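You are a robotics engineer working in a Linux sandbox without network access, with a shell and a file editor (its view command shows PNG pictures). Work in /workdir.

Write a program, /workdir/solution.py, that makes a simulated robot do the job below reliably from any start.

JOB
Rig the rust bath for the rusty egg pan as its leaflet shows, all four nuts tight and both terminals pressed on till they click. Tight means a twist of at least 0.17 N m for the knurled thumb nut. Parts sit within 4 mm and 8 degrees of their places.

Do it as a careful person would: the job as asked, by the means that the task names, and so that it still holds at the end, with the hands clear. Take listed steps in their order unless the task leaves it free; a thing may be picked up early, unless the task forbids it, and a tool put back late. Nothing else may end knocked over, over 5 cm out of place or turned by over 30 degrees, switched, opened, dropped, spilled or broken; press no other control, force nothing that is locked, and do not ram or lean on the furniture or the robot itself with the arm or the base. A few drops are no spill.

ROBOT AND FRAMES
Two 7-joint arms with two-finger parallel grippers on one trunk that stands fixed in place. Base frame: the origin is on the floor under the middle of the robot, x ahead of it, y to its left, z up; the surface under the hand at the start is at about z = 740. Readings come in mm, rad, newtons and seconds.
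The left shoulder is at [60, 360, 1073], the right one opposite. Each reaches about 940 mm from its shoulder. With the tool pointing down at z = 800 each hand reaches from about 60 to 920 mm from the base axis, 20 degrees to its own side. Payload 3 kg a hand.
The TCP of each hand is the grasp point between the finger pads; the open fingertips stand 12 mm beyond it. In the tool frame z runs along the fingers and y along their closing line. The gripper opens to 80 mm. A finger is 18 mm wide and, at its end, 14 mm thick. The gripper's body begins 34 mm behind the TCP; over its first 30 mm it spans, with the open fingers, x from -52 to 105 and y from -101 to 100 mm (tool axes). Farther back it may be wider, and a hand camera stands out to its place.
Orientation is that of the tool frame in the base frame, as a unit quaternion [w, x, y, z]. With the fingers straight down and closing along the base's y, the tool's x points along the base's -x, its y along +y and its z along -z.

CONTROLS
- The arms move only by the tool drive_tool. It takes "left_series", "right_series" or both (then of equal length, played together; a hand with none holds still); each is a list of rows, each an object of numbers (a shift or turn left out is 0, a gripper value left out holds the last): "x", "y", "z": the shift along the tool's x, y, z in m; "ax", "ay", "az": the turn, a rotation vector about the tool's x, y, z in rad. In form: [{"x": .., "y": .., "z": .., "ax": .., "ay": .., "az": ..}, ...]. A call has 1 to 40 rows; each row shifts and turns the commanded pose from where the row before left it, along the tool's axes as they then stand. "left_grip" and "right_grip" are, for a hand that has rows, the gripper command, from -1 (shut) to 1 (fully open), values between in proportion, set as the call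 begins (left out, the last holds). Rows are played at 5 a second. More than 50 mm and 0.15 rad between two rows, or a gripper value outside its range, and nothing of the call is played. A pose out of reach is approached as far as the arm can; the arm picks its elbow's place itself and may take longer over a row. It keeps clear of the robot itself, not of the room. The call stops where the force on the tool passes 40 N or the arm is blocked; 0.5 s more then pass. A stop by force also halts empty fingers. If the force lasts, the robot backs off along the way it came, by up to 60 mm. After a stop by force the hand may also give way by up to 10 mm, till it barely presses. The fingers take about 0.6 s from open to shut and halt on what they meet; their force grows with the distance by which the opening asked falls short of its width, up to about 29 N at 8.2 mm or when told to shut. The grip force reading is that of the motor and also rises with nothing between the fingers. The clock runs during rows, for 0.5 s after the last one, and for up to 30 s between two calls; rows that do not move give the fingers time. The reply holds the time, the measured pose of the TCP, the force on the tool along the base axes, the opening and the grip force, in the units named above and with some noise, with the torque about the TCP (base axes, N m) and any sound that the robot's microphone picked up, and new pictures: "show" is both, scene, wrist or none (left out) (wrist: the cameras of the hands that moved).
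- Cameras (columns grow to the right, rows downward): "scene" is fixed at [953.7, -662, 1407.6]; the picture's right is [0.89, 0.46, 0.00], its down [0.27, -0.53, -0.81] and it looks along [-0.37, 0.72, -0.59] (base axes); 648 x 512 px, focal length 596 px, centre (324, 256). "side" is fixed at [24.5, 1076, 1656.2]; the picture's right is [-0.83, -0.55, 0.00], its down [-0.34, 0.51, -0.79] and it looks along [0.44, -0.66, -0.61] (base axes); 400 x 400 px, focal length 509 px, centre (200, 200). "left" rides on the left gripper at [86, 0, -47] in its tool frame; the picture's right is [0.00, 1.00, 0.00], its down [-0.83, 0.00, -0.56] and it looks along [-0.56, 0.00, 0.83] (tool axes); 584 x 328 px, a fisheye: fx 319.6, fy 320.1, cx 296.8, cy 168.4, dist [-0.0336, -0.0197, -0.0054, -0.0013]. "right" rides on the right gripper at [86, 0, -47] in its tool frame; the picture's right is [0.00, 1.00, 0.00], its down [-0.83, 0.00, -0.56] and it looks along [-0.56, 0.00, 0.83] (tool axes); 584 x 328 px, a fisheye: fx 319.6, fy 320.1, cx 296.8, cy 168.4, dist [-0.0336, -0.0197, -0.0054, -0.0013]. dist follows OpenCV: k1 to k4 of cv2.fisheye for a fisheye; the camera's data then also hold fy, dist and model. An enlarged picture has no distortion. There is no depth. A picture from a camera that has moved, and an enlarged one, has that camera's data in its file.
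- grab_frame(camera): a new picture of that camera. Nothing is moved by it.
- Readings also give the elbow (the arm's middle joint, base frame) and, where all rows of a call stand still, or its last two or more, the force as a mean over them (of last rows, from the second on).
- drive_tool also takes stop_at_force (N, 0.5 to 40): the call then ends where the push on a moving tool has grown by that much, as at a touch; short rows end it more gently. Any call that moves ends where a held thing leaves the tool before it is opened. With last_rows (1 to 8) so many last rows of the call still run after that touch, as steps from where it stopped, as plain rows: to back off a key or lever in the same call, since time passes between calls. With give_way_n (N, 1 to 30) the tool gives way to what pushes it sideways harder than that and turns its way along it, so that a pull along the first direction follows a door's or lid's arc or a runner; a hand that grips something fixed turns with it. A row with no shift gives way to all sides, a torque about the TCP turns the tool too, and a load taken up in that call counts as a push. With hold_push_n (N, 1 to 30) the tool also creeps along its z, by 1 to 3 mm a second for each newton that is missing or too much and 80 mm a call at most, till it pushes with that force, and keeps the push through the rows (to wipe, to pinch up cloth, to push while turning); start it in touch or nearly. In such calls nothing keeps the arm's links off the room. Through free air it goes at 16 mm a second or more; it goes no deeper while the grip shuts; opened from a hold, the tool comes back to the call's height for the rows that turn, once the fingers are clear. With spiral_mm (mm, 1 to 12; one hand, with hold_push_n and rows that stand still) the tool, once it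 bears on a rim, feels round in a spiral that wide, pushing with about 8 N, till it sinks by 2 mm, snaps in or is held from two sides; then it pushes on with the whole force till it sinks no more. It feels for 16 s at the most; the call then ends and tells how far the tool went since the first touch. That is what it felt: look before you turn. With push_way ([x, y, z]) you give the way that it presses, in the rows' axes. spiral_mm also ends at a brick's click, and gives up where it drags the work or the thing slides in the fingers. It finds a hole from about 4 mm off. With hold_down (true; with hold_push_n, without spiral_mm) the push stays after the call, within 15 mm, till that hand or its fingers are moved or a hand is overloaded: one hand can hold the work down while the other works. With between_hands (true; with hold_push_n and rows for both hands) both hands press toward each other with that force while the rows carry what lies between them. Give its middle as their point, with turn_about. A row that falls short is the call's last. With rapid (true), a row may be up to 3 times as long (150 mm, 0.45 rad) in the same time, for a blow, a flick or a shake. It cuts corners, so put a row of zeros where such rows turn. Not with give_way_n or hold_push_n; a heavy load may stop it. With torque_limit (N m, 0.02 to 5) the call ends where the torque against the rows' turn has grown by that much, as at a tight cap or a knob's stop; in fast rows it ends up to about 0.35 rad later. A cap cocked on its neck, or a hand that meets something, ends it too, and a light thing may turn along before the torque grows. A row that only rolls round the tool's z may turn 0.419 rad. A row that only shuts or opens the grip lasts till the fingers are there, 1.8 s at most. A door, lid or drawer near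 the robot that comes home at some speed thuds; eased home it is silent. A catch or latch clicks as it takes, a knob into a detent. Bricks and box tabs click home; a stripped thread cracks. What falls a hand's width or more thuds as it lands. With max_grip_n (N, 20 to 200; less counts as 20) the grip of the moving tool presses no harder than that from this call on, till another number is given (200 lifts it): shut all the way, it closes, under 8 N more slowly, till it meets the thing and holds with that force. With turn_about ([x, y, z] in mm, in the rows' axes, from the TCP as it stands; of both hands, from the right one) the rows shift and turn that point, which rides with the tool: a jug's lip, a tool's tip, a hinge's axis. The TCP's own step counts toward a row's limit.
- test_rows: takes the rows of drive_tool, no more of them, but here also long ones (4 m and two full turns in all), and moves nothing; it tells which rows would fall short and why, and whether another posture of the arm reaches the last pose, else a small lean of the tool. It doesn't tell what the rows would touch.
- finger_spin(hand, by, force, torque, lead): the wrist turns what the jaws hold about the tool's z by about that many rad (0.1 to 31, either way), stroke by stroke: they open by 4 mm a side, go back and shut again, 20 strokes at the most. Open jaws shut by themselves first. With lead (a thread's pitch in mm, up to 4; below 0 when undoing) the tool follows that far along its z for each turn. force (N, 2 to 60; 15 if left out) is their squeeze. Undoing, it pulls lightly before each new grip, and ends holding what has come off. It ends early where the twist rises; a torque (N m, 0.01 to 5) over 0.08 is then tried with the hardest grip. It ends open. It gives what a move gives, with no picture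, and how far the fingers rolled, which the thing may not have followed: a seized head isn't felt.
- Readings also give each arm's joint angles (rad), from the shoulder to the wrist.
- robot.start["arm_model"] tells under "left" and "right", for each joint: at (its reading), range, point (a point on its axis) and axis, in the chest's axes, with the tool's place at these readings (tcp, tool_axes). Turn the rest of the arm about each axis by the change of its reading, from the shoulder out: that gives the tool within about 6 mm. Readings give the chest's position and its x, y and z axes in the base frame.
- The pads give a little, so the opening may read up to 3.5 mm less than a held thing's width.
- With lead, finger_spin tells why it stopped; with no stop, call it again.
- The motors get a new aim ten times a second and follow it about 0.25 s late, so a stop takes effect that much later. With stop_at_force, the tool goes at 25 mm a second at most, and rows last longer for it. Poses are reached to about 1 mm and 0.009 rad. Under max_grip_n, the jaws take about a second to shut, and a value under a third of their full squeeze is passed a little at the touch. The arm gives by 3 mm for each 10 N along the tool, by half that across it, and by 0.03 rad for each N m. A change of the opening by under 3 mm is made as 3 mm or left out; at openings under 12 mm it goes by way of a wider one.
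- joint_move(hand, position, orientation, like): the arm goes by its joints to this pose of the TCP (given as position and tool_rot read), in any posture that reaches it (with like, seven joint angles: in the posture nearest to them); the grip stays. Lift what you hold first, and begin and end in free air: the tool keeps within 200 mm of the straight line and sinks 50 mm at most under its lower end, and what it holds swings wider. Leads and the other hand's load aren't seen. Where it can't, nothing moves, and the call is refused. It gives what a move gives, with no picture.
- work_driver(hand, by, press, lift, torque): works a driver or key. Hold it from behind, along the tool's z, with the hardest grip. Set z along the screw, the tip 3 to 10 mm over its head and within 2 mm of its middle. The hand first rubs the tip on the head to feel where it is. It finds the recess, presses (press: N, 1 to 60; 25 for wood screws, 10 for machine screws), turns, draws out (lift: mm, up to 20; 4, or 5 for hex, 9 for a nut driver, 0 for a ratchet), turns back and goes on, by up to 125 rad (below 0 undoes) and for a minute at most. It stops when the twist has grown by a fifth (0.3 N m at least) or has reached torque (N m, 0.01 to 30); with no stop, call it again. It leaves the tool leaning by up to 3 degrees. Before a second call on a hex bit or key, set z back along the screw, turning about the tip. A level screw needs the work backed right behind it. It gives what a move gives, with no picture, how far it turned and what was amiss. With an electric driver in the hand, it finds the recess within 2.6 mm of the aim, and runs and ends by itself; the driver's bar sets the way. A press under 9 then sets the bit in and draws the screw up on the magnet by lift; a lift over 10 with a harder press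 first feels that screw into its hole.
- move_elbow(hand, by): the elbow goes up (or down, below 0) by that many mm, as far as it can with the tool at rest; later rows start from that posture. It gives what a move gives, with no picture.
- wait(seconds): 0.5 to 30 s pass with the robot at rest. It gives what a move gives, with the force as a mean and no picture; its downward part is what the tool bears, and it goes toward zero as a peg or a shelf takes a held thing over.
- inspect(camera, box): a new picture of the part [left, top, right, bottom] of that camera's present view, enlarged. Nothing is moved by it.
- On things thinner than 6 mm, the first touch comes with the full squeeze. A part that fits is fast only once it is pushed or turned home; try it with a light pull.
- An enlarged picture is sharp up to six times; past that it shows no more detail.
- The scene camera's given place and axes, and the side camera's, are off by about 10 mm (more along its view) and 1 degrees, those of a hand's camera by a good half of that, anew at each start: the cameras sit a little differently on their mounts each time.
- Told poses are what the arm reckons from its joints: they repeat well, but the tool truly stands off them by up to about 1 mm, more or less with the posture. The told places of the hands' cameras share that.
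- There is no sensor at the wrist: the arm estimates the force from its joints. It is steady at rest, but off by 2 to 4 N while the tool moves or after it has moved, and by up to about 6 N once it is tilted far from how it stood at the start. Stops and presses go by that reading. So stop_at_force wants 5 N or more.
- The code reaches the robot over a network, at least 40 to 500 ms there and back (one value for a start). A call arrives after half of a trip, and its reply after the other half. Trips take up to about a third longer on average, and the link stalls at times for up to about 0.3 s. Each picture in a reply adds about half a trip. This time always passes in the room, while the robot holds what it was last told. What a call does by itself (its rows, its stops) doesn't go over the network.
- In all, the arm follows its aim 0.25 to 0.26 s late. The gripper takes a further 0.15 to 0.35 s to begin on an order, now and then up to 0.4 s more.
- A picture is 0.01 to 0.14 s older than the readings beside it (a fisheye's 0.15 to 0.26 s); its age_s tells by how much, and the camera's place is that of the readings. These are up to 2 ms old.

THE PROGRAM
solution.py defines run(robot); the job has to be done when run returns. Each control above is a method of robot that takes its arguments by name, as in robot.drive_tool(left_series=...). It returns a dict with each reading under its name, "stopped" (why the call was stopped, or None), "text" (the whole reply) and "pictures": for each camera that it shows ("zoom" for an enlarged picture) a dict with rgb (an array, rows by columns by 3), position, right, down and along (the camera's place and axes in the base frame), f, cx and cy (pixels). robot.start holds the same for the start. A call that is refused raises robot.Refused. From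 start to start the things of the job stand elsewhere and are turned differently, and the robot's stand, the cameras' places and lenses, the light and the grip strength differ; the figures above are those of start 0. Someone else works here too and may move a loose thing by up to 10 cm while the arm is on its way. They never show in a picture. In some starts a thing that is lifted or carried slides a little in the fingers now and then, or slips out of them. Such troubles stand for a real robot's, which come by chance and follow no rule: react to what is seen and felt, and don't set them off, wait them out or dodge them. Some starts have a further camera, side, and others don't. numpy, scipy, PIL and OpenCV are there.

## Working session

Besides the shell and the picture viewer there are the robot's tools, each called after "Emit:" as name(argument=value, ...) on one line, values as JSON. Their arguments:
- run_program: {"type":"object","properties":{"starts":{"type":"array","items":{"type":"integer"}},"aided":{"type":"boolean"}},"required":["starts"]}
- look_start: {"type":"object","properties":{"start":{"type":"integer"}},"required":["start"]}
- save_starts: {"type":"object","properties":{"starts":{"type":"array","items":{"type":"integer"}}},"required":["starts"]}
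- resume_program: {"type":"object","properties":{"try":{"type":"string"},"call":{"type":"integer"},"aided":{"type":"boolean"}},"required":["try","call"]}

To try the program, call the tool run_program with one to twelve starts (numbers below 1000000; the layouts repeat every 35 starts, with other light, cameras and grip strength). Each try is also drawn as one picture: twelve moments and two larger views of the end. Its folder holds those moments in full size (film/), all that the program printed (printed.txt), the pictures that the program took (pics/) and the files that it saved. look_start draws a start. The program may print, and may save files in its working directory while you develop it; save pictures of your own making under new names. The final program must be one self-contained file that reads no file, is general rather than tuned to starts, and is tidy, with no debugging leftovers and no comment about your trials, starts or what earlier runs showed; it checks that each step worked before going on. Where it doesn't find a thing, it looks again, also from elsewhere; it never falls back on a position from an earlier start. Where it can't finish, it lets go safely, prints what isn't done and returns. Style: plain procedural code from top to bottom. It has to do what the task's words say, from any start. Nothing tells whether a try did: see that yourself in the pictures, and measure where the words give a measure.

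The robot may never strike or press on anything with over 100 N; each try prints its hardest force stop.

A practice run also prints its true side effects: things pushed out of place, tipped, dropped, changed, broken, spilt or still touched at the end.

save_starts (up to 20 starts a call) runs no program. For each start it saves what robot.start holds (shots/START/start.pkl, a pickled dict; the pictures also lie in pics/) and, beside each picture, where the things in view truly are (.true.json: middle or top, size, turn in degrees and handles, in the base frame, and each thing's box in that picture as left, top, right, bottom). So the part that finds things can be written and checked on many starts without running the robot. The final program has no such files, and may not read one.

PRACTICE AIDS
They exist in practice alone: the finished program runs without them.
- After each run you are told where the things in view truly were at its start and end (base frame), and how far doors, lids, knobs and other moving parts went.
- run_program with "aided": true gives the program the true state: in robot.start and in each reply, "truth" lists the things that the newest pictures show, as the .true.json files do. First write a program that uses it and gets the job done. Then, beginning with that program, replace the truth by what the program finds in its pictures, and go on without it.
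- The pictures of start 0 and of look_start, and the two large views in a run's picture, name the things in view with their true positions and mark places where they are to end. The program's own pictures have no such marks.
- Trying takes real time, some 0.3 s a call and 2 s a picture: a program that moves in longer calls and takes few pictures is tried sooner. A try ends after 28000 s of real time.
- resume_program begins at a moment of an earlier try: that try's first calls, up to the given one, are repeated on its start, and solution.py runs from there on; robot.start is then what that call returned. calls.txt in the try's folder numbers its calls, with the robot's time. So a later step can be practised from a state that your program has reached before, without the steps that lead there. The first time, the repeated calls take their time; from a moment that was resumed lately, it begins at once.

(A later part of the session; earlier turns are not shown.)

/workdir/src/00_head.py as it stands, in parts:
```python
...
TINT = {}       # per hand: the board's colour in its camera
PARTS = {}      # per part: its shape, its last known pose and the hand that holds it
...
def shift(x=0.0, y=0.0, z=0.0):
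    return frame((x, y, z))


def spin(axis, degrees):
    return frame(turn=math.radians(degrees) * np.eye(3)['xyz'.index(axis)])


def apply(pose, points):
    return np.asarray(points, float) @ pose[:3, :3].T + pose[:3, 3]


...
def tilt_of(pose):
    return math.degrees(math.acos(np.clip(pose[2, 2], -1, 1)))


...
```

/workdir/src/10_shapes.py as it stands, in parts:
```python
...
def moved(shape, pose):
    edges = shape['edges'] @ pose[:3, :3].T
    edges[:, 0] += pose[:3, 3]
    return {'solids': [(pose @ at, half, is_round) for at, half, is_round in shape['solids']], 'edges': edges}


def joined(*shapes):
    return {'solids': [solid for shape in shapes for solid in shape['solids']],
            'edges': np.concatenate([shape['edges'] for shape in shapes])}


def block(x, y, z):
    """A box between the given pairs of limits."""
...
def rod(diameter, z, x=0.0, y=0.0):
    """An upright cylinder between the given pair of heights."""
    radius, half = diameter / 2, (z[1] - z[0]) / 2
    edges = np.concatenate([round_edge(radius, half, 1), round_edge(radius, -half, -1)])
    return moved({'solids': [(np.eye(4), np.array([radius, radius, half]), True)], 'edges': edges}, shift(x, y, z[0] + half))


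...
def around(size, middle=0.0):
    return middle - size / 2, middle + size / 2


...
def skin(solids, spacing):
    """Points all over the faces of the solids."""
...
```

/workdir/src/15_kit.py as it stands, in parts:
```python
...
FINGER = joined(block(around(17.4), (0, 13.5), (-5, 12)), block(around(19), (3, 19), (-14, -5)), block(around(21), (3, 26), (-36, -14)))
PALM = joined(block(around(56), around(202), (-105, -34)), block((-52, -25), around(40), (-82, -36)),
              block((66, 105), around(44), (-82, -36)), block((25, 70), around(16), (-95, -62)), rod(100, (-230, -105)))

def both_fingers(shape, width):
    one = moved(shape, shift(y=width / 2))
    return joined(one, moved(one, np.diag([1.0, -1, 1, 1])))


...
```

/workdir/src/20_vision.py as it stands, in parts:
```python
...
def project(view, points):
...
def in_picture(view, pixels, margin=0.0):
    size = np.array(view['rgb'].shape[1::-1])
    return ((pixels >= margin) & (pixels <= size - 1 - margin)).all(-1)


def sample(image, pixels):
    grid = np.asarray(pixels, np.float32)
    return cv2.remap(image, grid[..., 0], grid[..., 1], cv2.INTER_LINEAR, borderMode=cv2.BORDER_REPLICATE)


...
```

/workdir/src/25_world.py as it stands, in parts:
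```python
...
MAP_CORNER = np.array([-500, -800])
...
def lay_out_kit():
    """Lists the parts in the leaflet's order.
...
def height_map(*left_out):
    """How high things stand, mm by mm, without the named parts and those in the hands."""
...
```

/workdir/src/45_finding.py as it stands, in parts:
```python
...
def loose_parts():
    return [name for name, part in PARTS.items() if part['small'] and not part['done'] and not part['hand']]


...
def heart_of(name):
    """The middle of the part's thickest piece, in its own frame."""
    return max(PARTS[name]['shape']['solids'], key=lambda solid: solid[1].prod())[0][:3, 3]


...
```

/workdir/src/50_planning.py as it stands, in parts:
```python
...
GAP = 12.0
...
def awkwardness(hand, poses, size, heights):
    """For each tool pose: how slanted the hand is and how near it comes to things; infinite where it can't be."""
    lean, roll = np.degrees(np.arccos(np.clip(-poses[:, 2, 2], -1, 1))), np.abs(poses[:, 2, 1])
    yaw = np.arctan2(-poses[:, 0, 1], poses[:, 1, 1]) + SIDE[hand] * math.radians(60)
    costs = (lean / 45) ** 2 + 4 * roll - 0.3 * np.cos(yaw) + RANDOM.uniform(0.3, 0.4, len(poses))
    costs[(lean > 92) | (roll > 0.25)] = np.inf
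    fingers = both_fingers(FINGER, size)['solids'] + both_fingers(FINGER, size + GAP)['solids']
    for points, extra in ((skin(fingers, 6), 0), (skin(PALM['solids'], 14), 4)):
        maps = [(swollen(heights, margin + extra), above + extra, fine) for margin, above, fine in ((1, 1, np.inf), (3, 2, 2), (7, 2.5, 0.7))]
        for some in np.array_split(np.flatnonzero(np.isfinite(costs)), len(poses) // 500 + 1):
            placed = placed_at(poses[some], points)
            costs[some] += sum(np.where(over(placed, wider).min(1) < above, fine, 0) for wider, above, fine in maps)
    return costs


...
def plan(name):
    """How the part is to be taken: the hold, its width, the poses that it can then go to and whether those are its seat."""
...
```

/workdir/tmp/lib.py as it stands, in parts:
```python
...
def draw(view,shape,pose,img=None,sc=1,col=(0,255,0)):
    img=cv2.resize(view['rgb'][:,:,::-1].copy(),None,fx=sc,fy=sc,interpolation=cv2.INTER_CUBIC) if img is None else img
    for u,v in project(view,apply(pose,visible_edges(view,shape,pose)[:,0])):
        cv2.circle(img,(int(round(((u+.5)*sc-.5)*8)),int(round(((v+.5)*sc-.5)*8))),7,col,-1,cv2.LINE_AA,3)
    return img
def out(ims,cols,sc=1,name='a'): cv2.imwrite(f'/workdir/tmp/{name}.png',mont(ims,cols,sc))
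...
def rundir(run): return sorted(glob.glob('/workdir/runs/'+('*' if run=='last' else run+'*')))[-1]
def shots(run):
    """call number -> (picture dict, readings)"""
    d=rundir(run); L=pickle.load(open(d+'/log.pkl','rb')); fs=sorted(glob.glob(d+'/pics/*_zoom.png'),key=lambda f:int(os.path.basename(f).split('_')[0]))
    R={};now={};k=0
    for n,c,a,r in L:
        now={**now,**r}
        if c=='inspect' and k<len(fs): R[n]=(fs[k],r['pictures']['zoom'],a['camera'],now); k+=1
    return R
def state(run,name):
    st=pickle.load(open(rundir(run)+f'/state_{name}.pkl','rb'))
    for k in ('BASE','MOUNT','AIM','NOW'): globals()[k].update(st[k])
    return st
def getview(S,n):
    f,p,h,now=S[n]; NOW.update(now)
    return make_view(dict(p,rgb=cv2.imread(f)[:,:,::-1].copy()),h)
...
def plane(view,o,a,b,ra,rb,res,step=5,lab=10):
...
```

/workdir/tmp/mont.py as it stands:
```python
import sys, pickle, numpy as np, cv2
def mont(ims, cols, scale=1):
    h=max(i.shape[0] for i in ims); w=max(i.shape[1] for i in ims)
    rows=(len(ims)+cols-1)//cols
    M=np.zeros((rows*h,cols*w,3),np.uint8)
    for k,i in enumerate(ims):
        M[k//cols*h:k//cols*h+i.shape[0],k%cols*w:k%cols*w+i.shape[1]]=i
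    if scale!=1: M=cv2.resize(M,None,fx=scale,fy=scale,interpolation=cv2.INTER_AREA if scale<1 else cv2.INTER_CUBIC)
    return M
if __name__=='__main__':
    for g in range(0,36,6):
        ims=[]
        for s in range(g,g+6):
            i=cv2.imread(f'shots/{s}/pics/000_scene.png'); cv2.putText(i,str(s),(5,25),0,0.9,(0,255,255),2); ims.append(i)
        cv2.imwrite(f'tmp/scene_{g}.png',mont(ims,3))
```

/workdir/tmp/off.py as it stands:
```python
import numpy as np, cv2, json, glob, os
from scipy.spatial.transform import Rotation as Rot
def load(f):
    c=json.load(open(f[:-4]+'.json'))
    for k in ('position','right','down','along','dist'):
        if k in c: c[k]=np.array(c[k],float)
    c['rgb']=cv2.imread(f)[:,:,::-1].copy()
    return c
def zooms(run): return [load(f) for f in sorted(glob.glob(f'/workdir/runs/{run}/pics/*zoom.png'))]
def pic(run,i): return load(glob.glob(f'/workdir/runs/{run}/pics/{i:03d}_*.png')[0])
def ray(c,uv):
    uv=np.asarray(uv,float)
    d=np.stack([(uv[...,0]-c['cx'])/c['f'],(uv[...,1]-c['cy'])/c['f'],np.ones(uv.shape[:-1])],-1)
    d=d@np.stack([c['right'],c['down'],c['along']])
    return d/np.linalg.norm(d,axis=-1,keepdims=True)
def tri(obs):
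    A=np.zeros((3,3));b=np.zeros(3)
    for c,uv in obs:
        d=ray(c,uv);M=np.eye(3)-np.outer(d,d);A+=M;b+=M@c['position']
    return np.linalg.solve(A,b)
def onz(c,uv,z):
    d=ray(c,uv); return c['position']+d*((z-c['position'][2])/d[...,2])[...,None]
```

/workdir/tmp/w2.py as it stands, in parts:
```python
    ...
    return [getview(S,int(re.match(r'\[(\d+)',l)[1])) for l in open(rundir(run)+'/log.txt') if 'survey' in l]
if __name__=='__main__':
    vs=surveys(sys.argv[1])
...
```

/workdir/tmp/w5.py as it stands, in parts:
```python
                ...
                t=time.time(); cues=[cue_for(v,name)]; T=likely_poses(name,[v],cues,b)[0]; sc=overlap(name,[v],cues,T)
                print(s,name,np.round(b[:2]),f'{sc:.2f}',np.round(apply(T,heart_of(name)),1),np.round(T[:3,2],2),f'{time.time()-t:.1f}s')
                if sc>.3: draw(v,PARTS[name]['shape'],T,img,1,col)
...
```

Emit:
resume_program(try="015_start4", call=270)

```text
start 4: the program ran to its end; ended at 497 s after 9 calls; force stops 0; side effects: none; picture: runs/017_start4/film.png
truly, at the start (base frame, mm): plastic screen middle [608.0, 55.0, 814.0], turned -90.0 degrees; plastic screen middle [663.0, 55.0, 814.0], turned -90.0 degrees; steel anode middle [495.0, -130.0, 825.0], turned -90.0 degrees; steel anode middle [495.0, -185.0, 825.0], turned -90.0 degrees; steel anode middle [495.0, -240.0, 825.0], turned -90.0 degrees; steel anode middle [495.0, -295.0, 825.0], turned -90.0 degrees; rusty egg pan middle [600.0, -170.0, 840.0], turned -90.0 degrees; wooden bridge middle [587.0, 330.0, 772.0], turned -90.0 degrees; short copper link middle [380.0, 330.0, 767.0], turned -90.0 degrees; short copper link middle [428.0, 330.0, 767.0], turned -90.0 degrees; long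 copper link middle [476.0, 330.0, 767.0], turned -90.0 degrees; copper terminal link middle [524.0, 330.0, 775.0], turned -90.0 degrees; stem thermometer middle [653.0, -305.0, 764.0], turned -43.0 degrees; knurled thumb nut middle [536.0, -103.0, 760.0], turned -104.0 degrees; knurled thumb nut middle [429.0, -199.0, 760.0], turned -156.0 degrees; knurled thumb nut middle [405.0, -360.0, 760.0], turned 73.0 degrees
truly, at the end (base frame, mm): plastic screen middle [427.0, 55.0, 828.0], turned -90.0 degrees; plastic screen middle [493.0, 55.0, 828.0], turned -90.0 degrees; steel anode middle [518.0, 145.0, 839.0], turned -90.0 degrees; steel anode middle [403.0, 145.0, 839.0], turned -90.0 degrees; steel anode middle [518.0, -35.0, 839.0], turned -90.0 degrees; steel anode middle [402.0, -35.0, 839.0], turned -90.0 degrees; rusty egg pan middle [460.0, 55.0, 854.0], turned -90.0 degrees; wooden bridge middle [461.0, 54.0, 878.0], turned -90.0 degrees; short copper link middle [461.0, 144.0, 899.0], turned 0.0 degrees; short copper link middle [460.0, -36.0, 899.0], turned 0.0 degrees; long copper link middle [519.0, 54.0, 902.0], turned -90.0 degrees; copper terminal link middle [403.0, 54.0, 910.0], turned -90.0 degrees; stem thermometer middle [653.0, -305.0, 764.0], turned -43.0 degrees; knurled thumb nut middle [536.0, -103.0, 760.0], turned -104.0 degrees; knurled thumb nut middle [429.0, -199.0, 760.0], turned -156.0 degrees; knurled thumb nut middle [405.0, -360.0, 760.0], turned 73.0 degrees
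```

```bash
cd /workdir && cat > tmp/w7.py <<'E'
exec(open('/workdir/tmp/lib.py').read())
ims=[]
for yaw in (0,180,90):
    v,T,w=pickle.load(open(rundir('017_start4')+f'/hand_{yaw}.pkl','rb'))
    img=cv2.resize(v['rgb'][:,:,::-1].copy(),None,fx=1.4,fy=1.4,interpolation=cv2.INTER_CUBIC)
    img=(255*(img/255.)**.7).astype(np.uint8)
    sh=joined(both_fingers(FINGER,w),PALM)
    draw(dict(v,blockers=[]),sh,T,img,1.4)
    ims.append(img[::-1,::-1].copy())
out(ims,3,.8)
E
python3 tmp/w7.py
```

```text
(no output)
```

View /workdir/tmp/a.png

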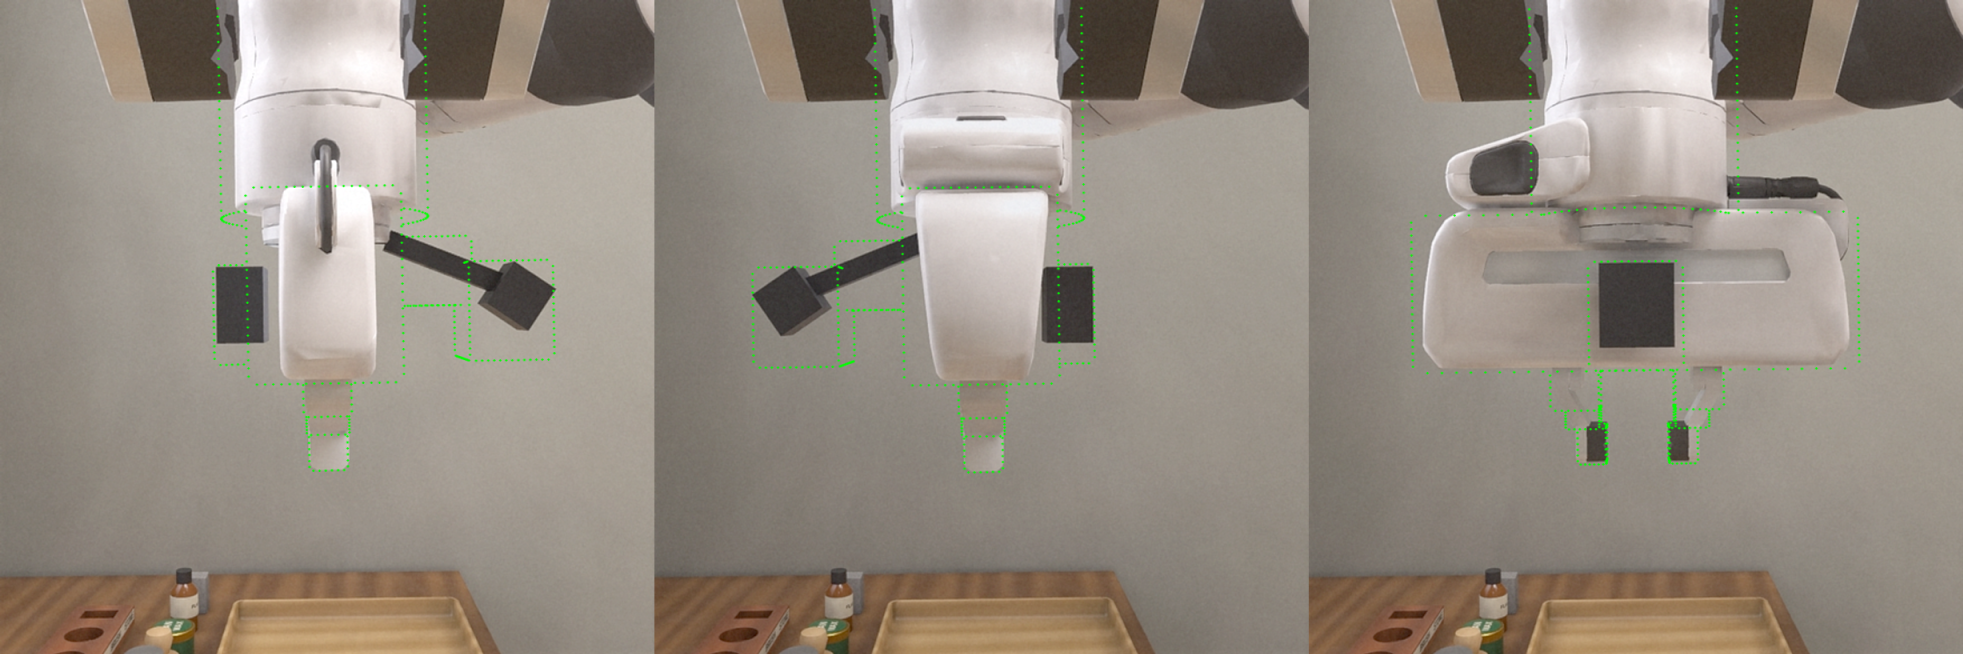

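```bash
cd /workdir && cat > tmp/w7.py <<'E'
exec(open('/workdir/tmp/lib.py').read())
ims=[]
for yaw,off,a,ra in ((0,20,0,(-70,120)),(180,-95,0,(-70,70)),(90,-40,1,(-110,110))):
    v,T,w=pickle.load(open(rundir('017_start4')+f'/hand_{yaw}.pkl','rb'))
    eye=apply(inv(T),v['pose'][:3,3]); print(eye)
    v['rgb']=(255*(v['rgb']/255.)**.7).astype(np.uint8)
    n=T[:3,1-a]*np.sign(eye[1-a])*abs(off)
    ims.append(plane(v,T[:3,3]+n,T[:3,a],-T[:3,2],ra,(-20,170),0.28,10,20))
cv2.imwrite('tmp/a.png',np.hstack(ims))
E
python3 tmp/w7.py
```

```text
[  1.54 385.58 -60.1 ]
[  -1.08 -385.41  -59.36]
[-385.36    1.41  -61.1 ]
```

View /workdir/tmp/a.png

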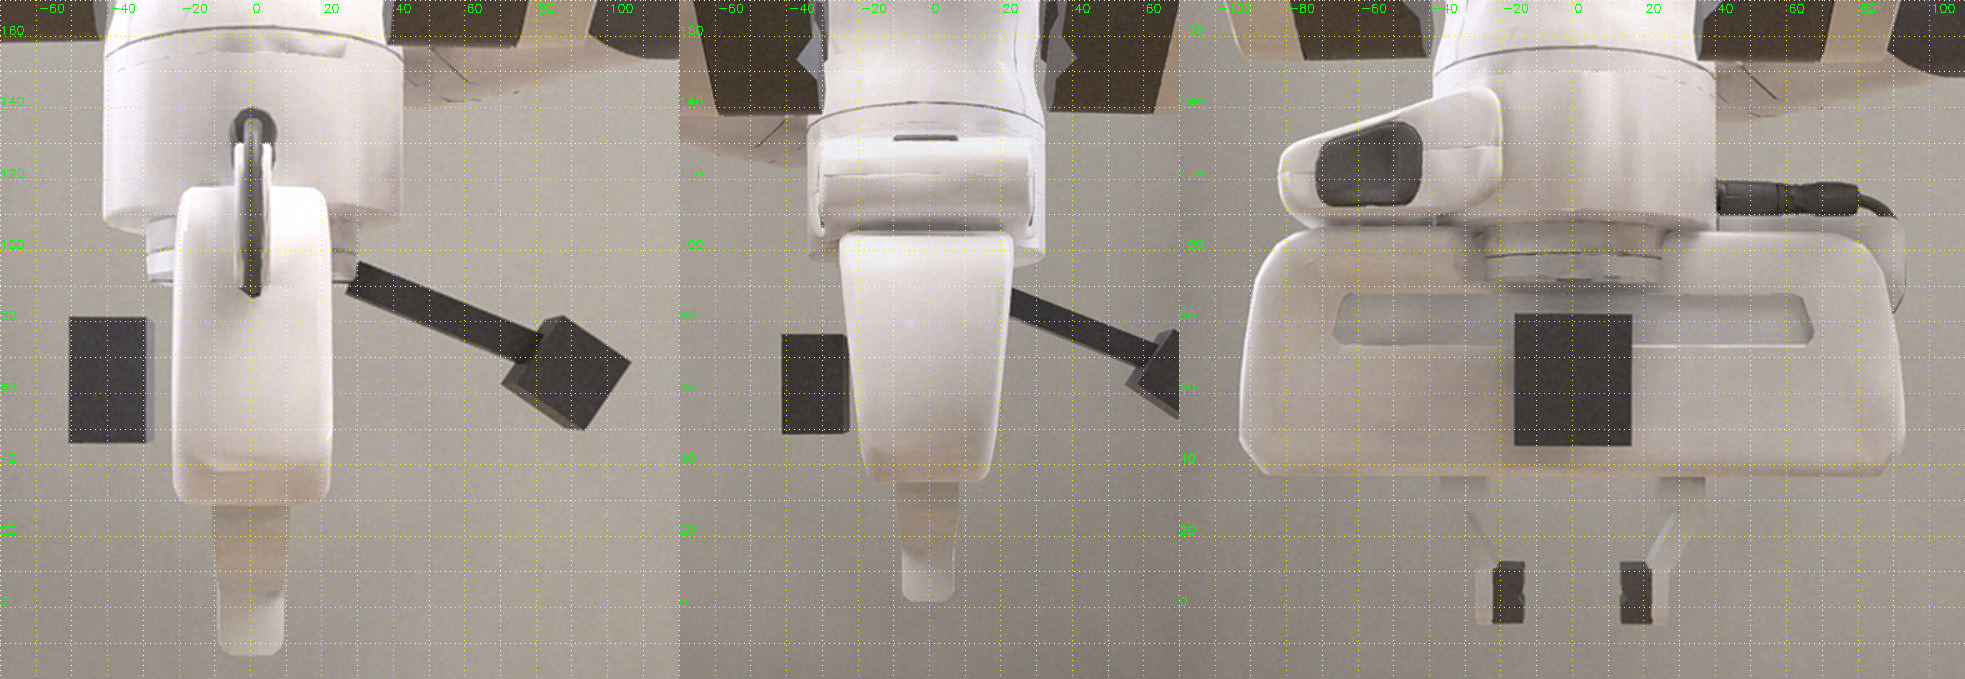

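```bash
cd /workdir && python3 - <<'E'
s=open('src/15_kit.py').read()
i=s.index('PALM = ');j=s.index('def both_fingers')
s=s[:i]+'''PALM = joined(block(around(39), around(202), (-62, -34)), block(around(49), around(202), (-135, -62)),
              block(around(62), around(80), (-110, -78)), block((-52, -25), around(38), (-82, -45)),
              moved(block(around(25), around(44), around(25)), shift(86.3, 0, -65.5) @ spin('y', -34)),
              moved(block(around(60), around(16), around(9)), shift(53, 0, -82) @ spin('y', -21)),
              block(around(70), (-90, 0), (-152, -105)), rod(90, (-165, -105)), rod(120, (-300, -165)))


'''+s[j:]
open('src/15_kit.py','w').write(s)
s=open('src/50_planning.py').read()
s=s.replace("(skin(PALM['solids'], 14), 4))","(skin(PALM['solids'], 13), 3))")
open('src/50_planning.py','w').write(s)
E
cat > tmp/pl.py <<'E'
# offline planner harness: pl.py RUN STAGE
exec(open('/workdir/tmp/lib.py').read())
def world(run,stage):
    st=state(run,stage); lay_out_kit()
    for n,p in st['PARTS'].items():
        if n in PARTS: PARTS[n].update({k:p[k] for k in ('pose','done','taker') if k in p})
    TINT.update(st.get('TINT',{}))
def reachable(hand,*goals): return True
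def route(*a): return []
def topview(name,tools=(),size=0,r=130,sc=2):
    c=apply(PARTS[name]['pose'],heart_of(name))[:2]; H=height_map(); o=np.rint(c-MAP_CORNER).astype(int)
    h=H[o[1]-r:o[1]+r,o[0]-r:o[0]+r]; img=cv2.applyColorMap(np.clip((h+14)*1.7,0,255).astype(np.uint8),cv2.COLORMAP_TURBO)
    img=cv2.resize(img,None,fx=sc,fy=sc,interpolation=cv2.INTER_NEAREST)
    for T in tools:
        for s in moved(joined(both_fingers(FINGER,size+GAP),PALM),T)['solids'][:12]:
            p=skin([s],5)[:,:2]; cv2.polylines(img,[cv2.convexHull(np.rint((p-MAP_CORNER-o+r)*sc).astype(np.int32))],True,(255,255,255),1)
    return img[::-1].copy()
if __name__=='__main__':
    world(sys.argv[1],sys.argv[2]); ims=[]
    for name in loose_parts():
        part=PARTS[name]; t=time.time()
        try:
            hold,size,targets,is_seat=plan(name); T=part['pose']@hold
            txt=f"{name} {size} {'seat' if is_seat else np.round(targets[0][:3,3])} lean {round(180-tilt_of(T))}"
            img=topview(name,[T],size)
        except Trouble as e: txt=f'{name} NONE'; img=topview(name)
        print(txt,f'{time.time()-t:.1f}s'); cv2.putText(img,txt,(5,20),0,0.6,(255,255,255),2); ims.append(img)
        part['done']=True; part['pose']=part['seat']
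    out(ims,4,.8)
E
python3 tmp/pl.py 016_start4 located
```

```text
thermometer NONE 3.1s
nut 1 25.5 seat lean 0 0.2s
nut 2 25.5 seat lean 0 0.2s
nut 3 25.5 seat lean 0 0.2s
nut 4 NONE 3.2s
black cap 22 [ -61. -230.    8.] lean 1 3.3s
red cap 19 [ 140. -335.   70.] lean 0 3.2s
```

View /workdir/tmp/a.png

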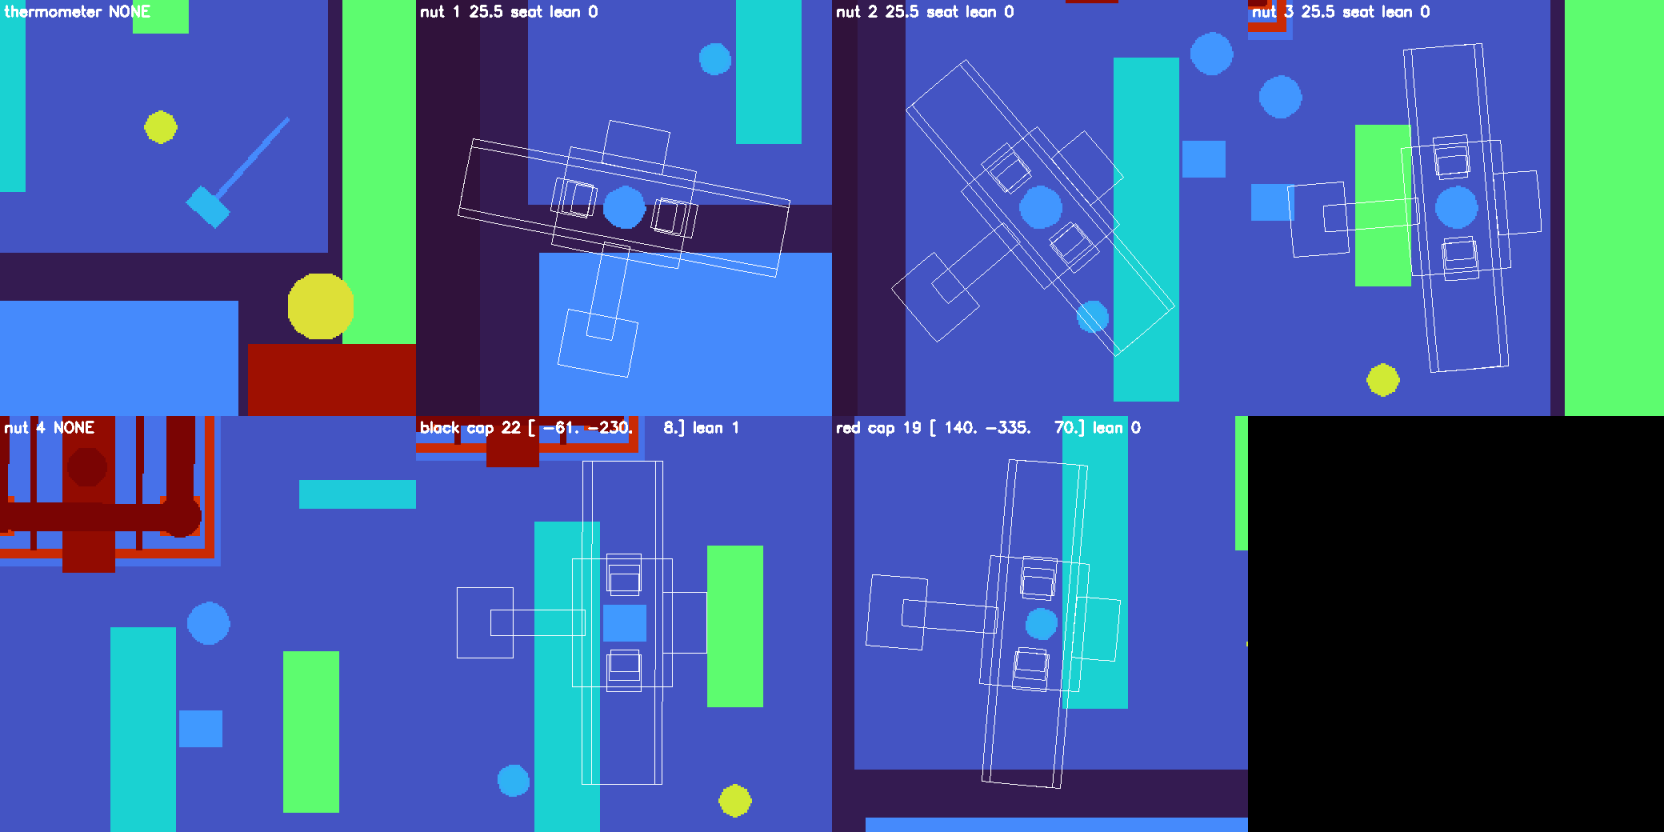

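```bash
cd /workdir && cat > tmp/w8.py <<'E'
exec(open('/workdir/tmp/pl.py').read().split("if __name__")[0])
world('016_start4','located'); S=shots('016_start4'); ns=sorted(S); print(ns)
vs=[getview(S,n) for n in ns if 277<n<=317]
xs=np.arange(150,400,1.);ys=np.arange(-560,160,1.); X,Y=np.meshgrid(xs,ys)
zs=np.arange(-14,110,2.); C=[]
G=[(lambda g:(g-cv2.GaussianBlur(g,(0,0),6)))(np.log(v['smooth'].mean(2))) for v in vs]
for z in zs:
    Pn=np.dstack([X,Y,X*0+z]); I=[];M=[]
    for v,g in zip(vs,G):
        uv=project(v,Pn); M.append(in_picture(v,uv,2)); I.append(sample(g,uv))
    num=0;den=1e-3
    bl=lambda a:cv2.GaussianBlur(a.astype(np.float32),(0,0),3)
    for i in range(len(vs)):
        for j in range(i):
            m=M[i]&M[j]
            if m.any(): num=num+m*np.maximum(bl(I[i]*I[j])/np.sqrt(bl(I[i]**2)*bl(I[j]**2)+1e-7),0)**2; den=den+m
    C.append(num/(den+.5))
C=np.array(C); Z=zs[C.argmax(0)]; conf=C.max(0)
img=cv2.applyColorMap(np.clip((Z+14)*2.5,0,255).astype(np.uint8),cv2.COLORMAP_TURBO); img[conf<.25]=0
img=cv2.resize(img[::-1],None,fx=1.6,fy=1.6,interpolation=cv2.INTER_NEAREST)
bar=cv2.applyColorMap(np.clip((np.linspace(90,-14,img.shape[0])+14)*2.5,0,255).astype(np.uint8)[:,None].repeat(50,1),cv2.COLORMAP_TURBO)
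for z in range(-10,90,10): cv2.putText(bar,str(z),(5,int((90-z)/104*img.shape[0])+5),0,.5,(255,255,255),2)
o=[plane(vs[k],(0,0,10),(1,0,0),(0,1,0),(150,400),(-560,160),1/1.6,50,50) for k in (5,6)]
cv2.imwrite('tmp/a.png',np.hstack([img,bar]+o))
E
python3 tmp/w8.py
```

```text
[274, 277, 281, 284, 287, 290, 294, 297, 300, 303, 307, 310, 314, 317, 321, 324, 330, 333, 339, 342, 348, 351, 355, 358, 362, 365]
```

View /workdir/tmp/a.png

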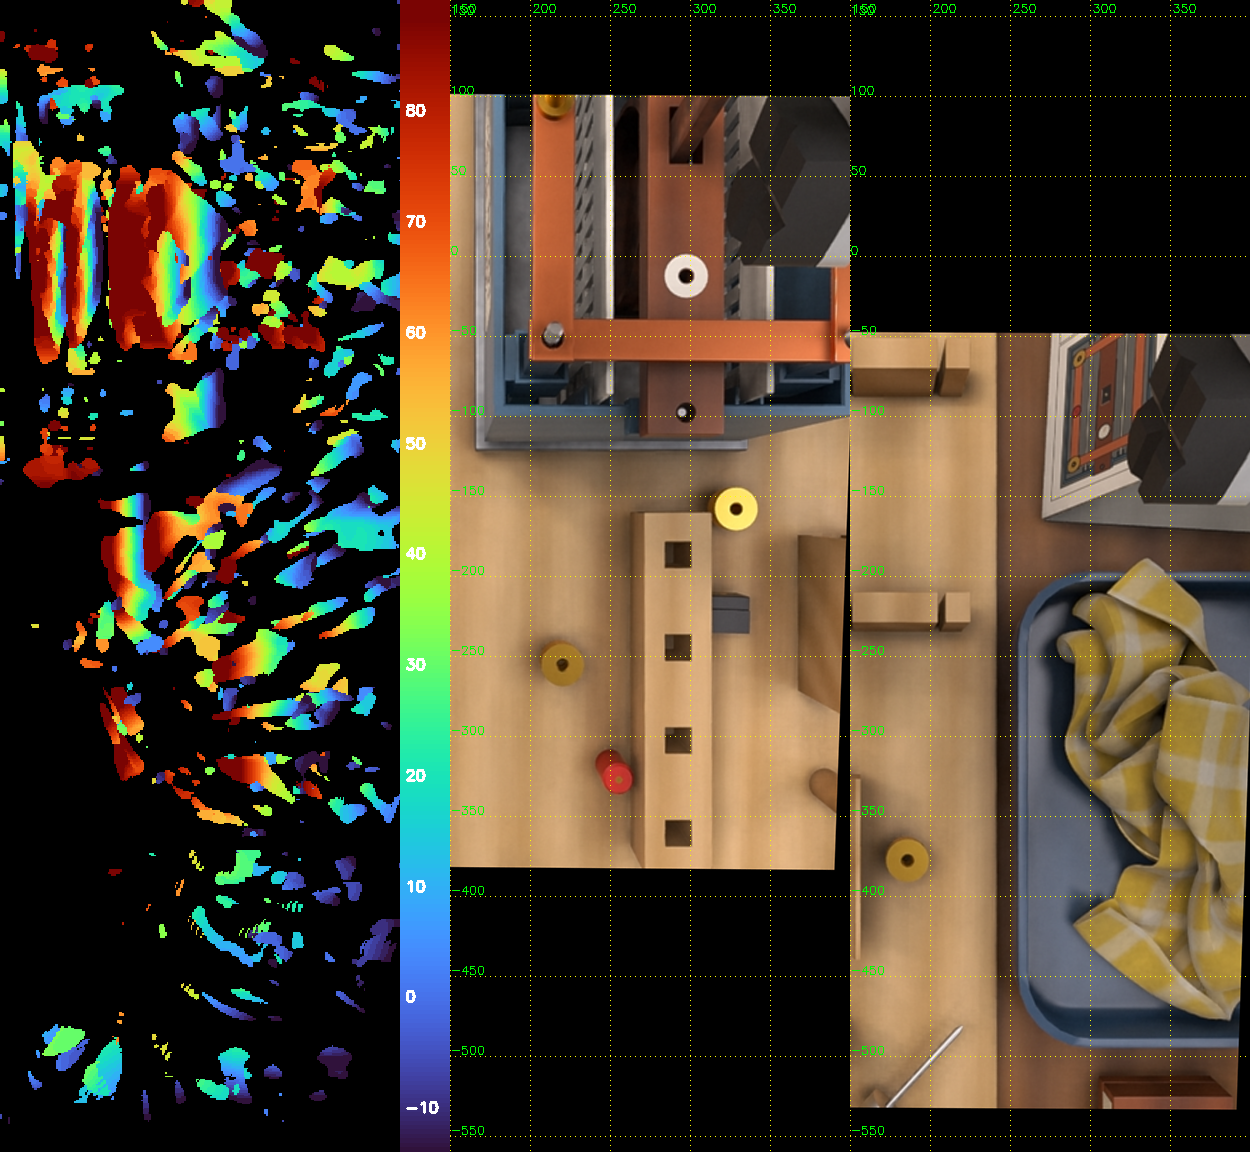

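```bash
cd /workdir && ls runs/016_start4/pics | head -5 && python3 - <<'E'
s=open('tmp/lib.py').read()
s=s.replace("    R={};now={};k=0\n","    R={};now={};k=0; fs=[f for f in fs if not os.path.basename(f).startswith('000_')]\n    fs=fs[max(0,len(fs)-sum(c=='inspect' for _,c,_,_ in L)):]\n")
open('tmp/lib.py','w').write(s)
E
sed -i 's/for k in (5,6)/for k in (5,6,11)/' tmp/w8.py; python3 tmp/w8.py
```

```text
311_zoom.json
311_zoom.png
316_zoom.json
316_zoom.png
319_zoom.json
[274, 277, 281, 284, 287, 290, 294, 297, 300, 303, 307, 310, 314, 317, 321, 324, 330, 333, 339, 342, 348, 351, 355, 358, 362, 365]
```

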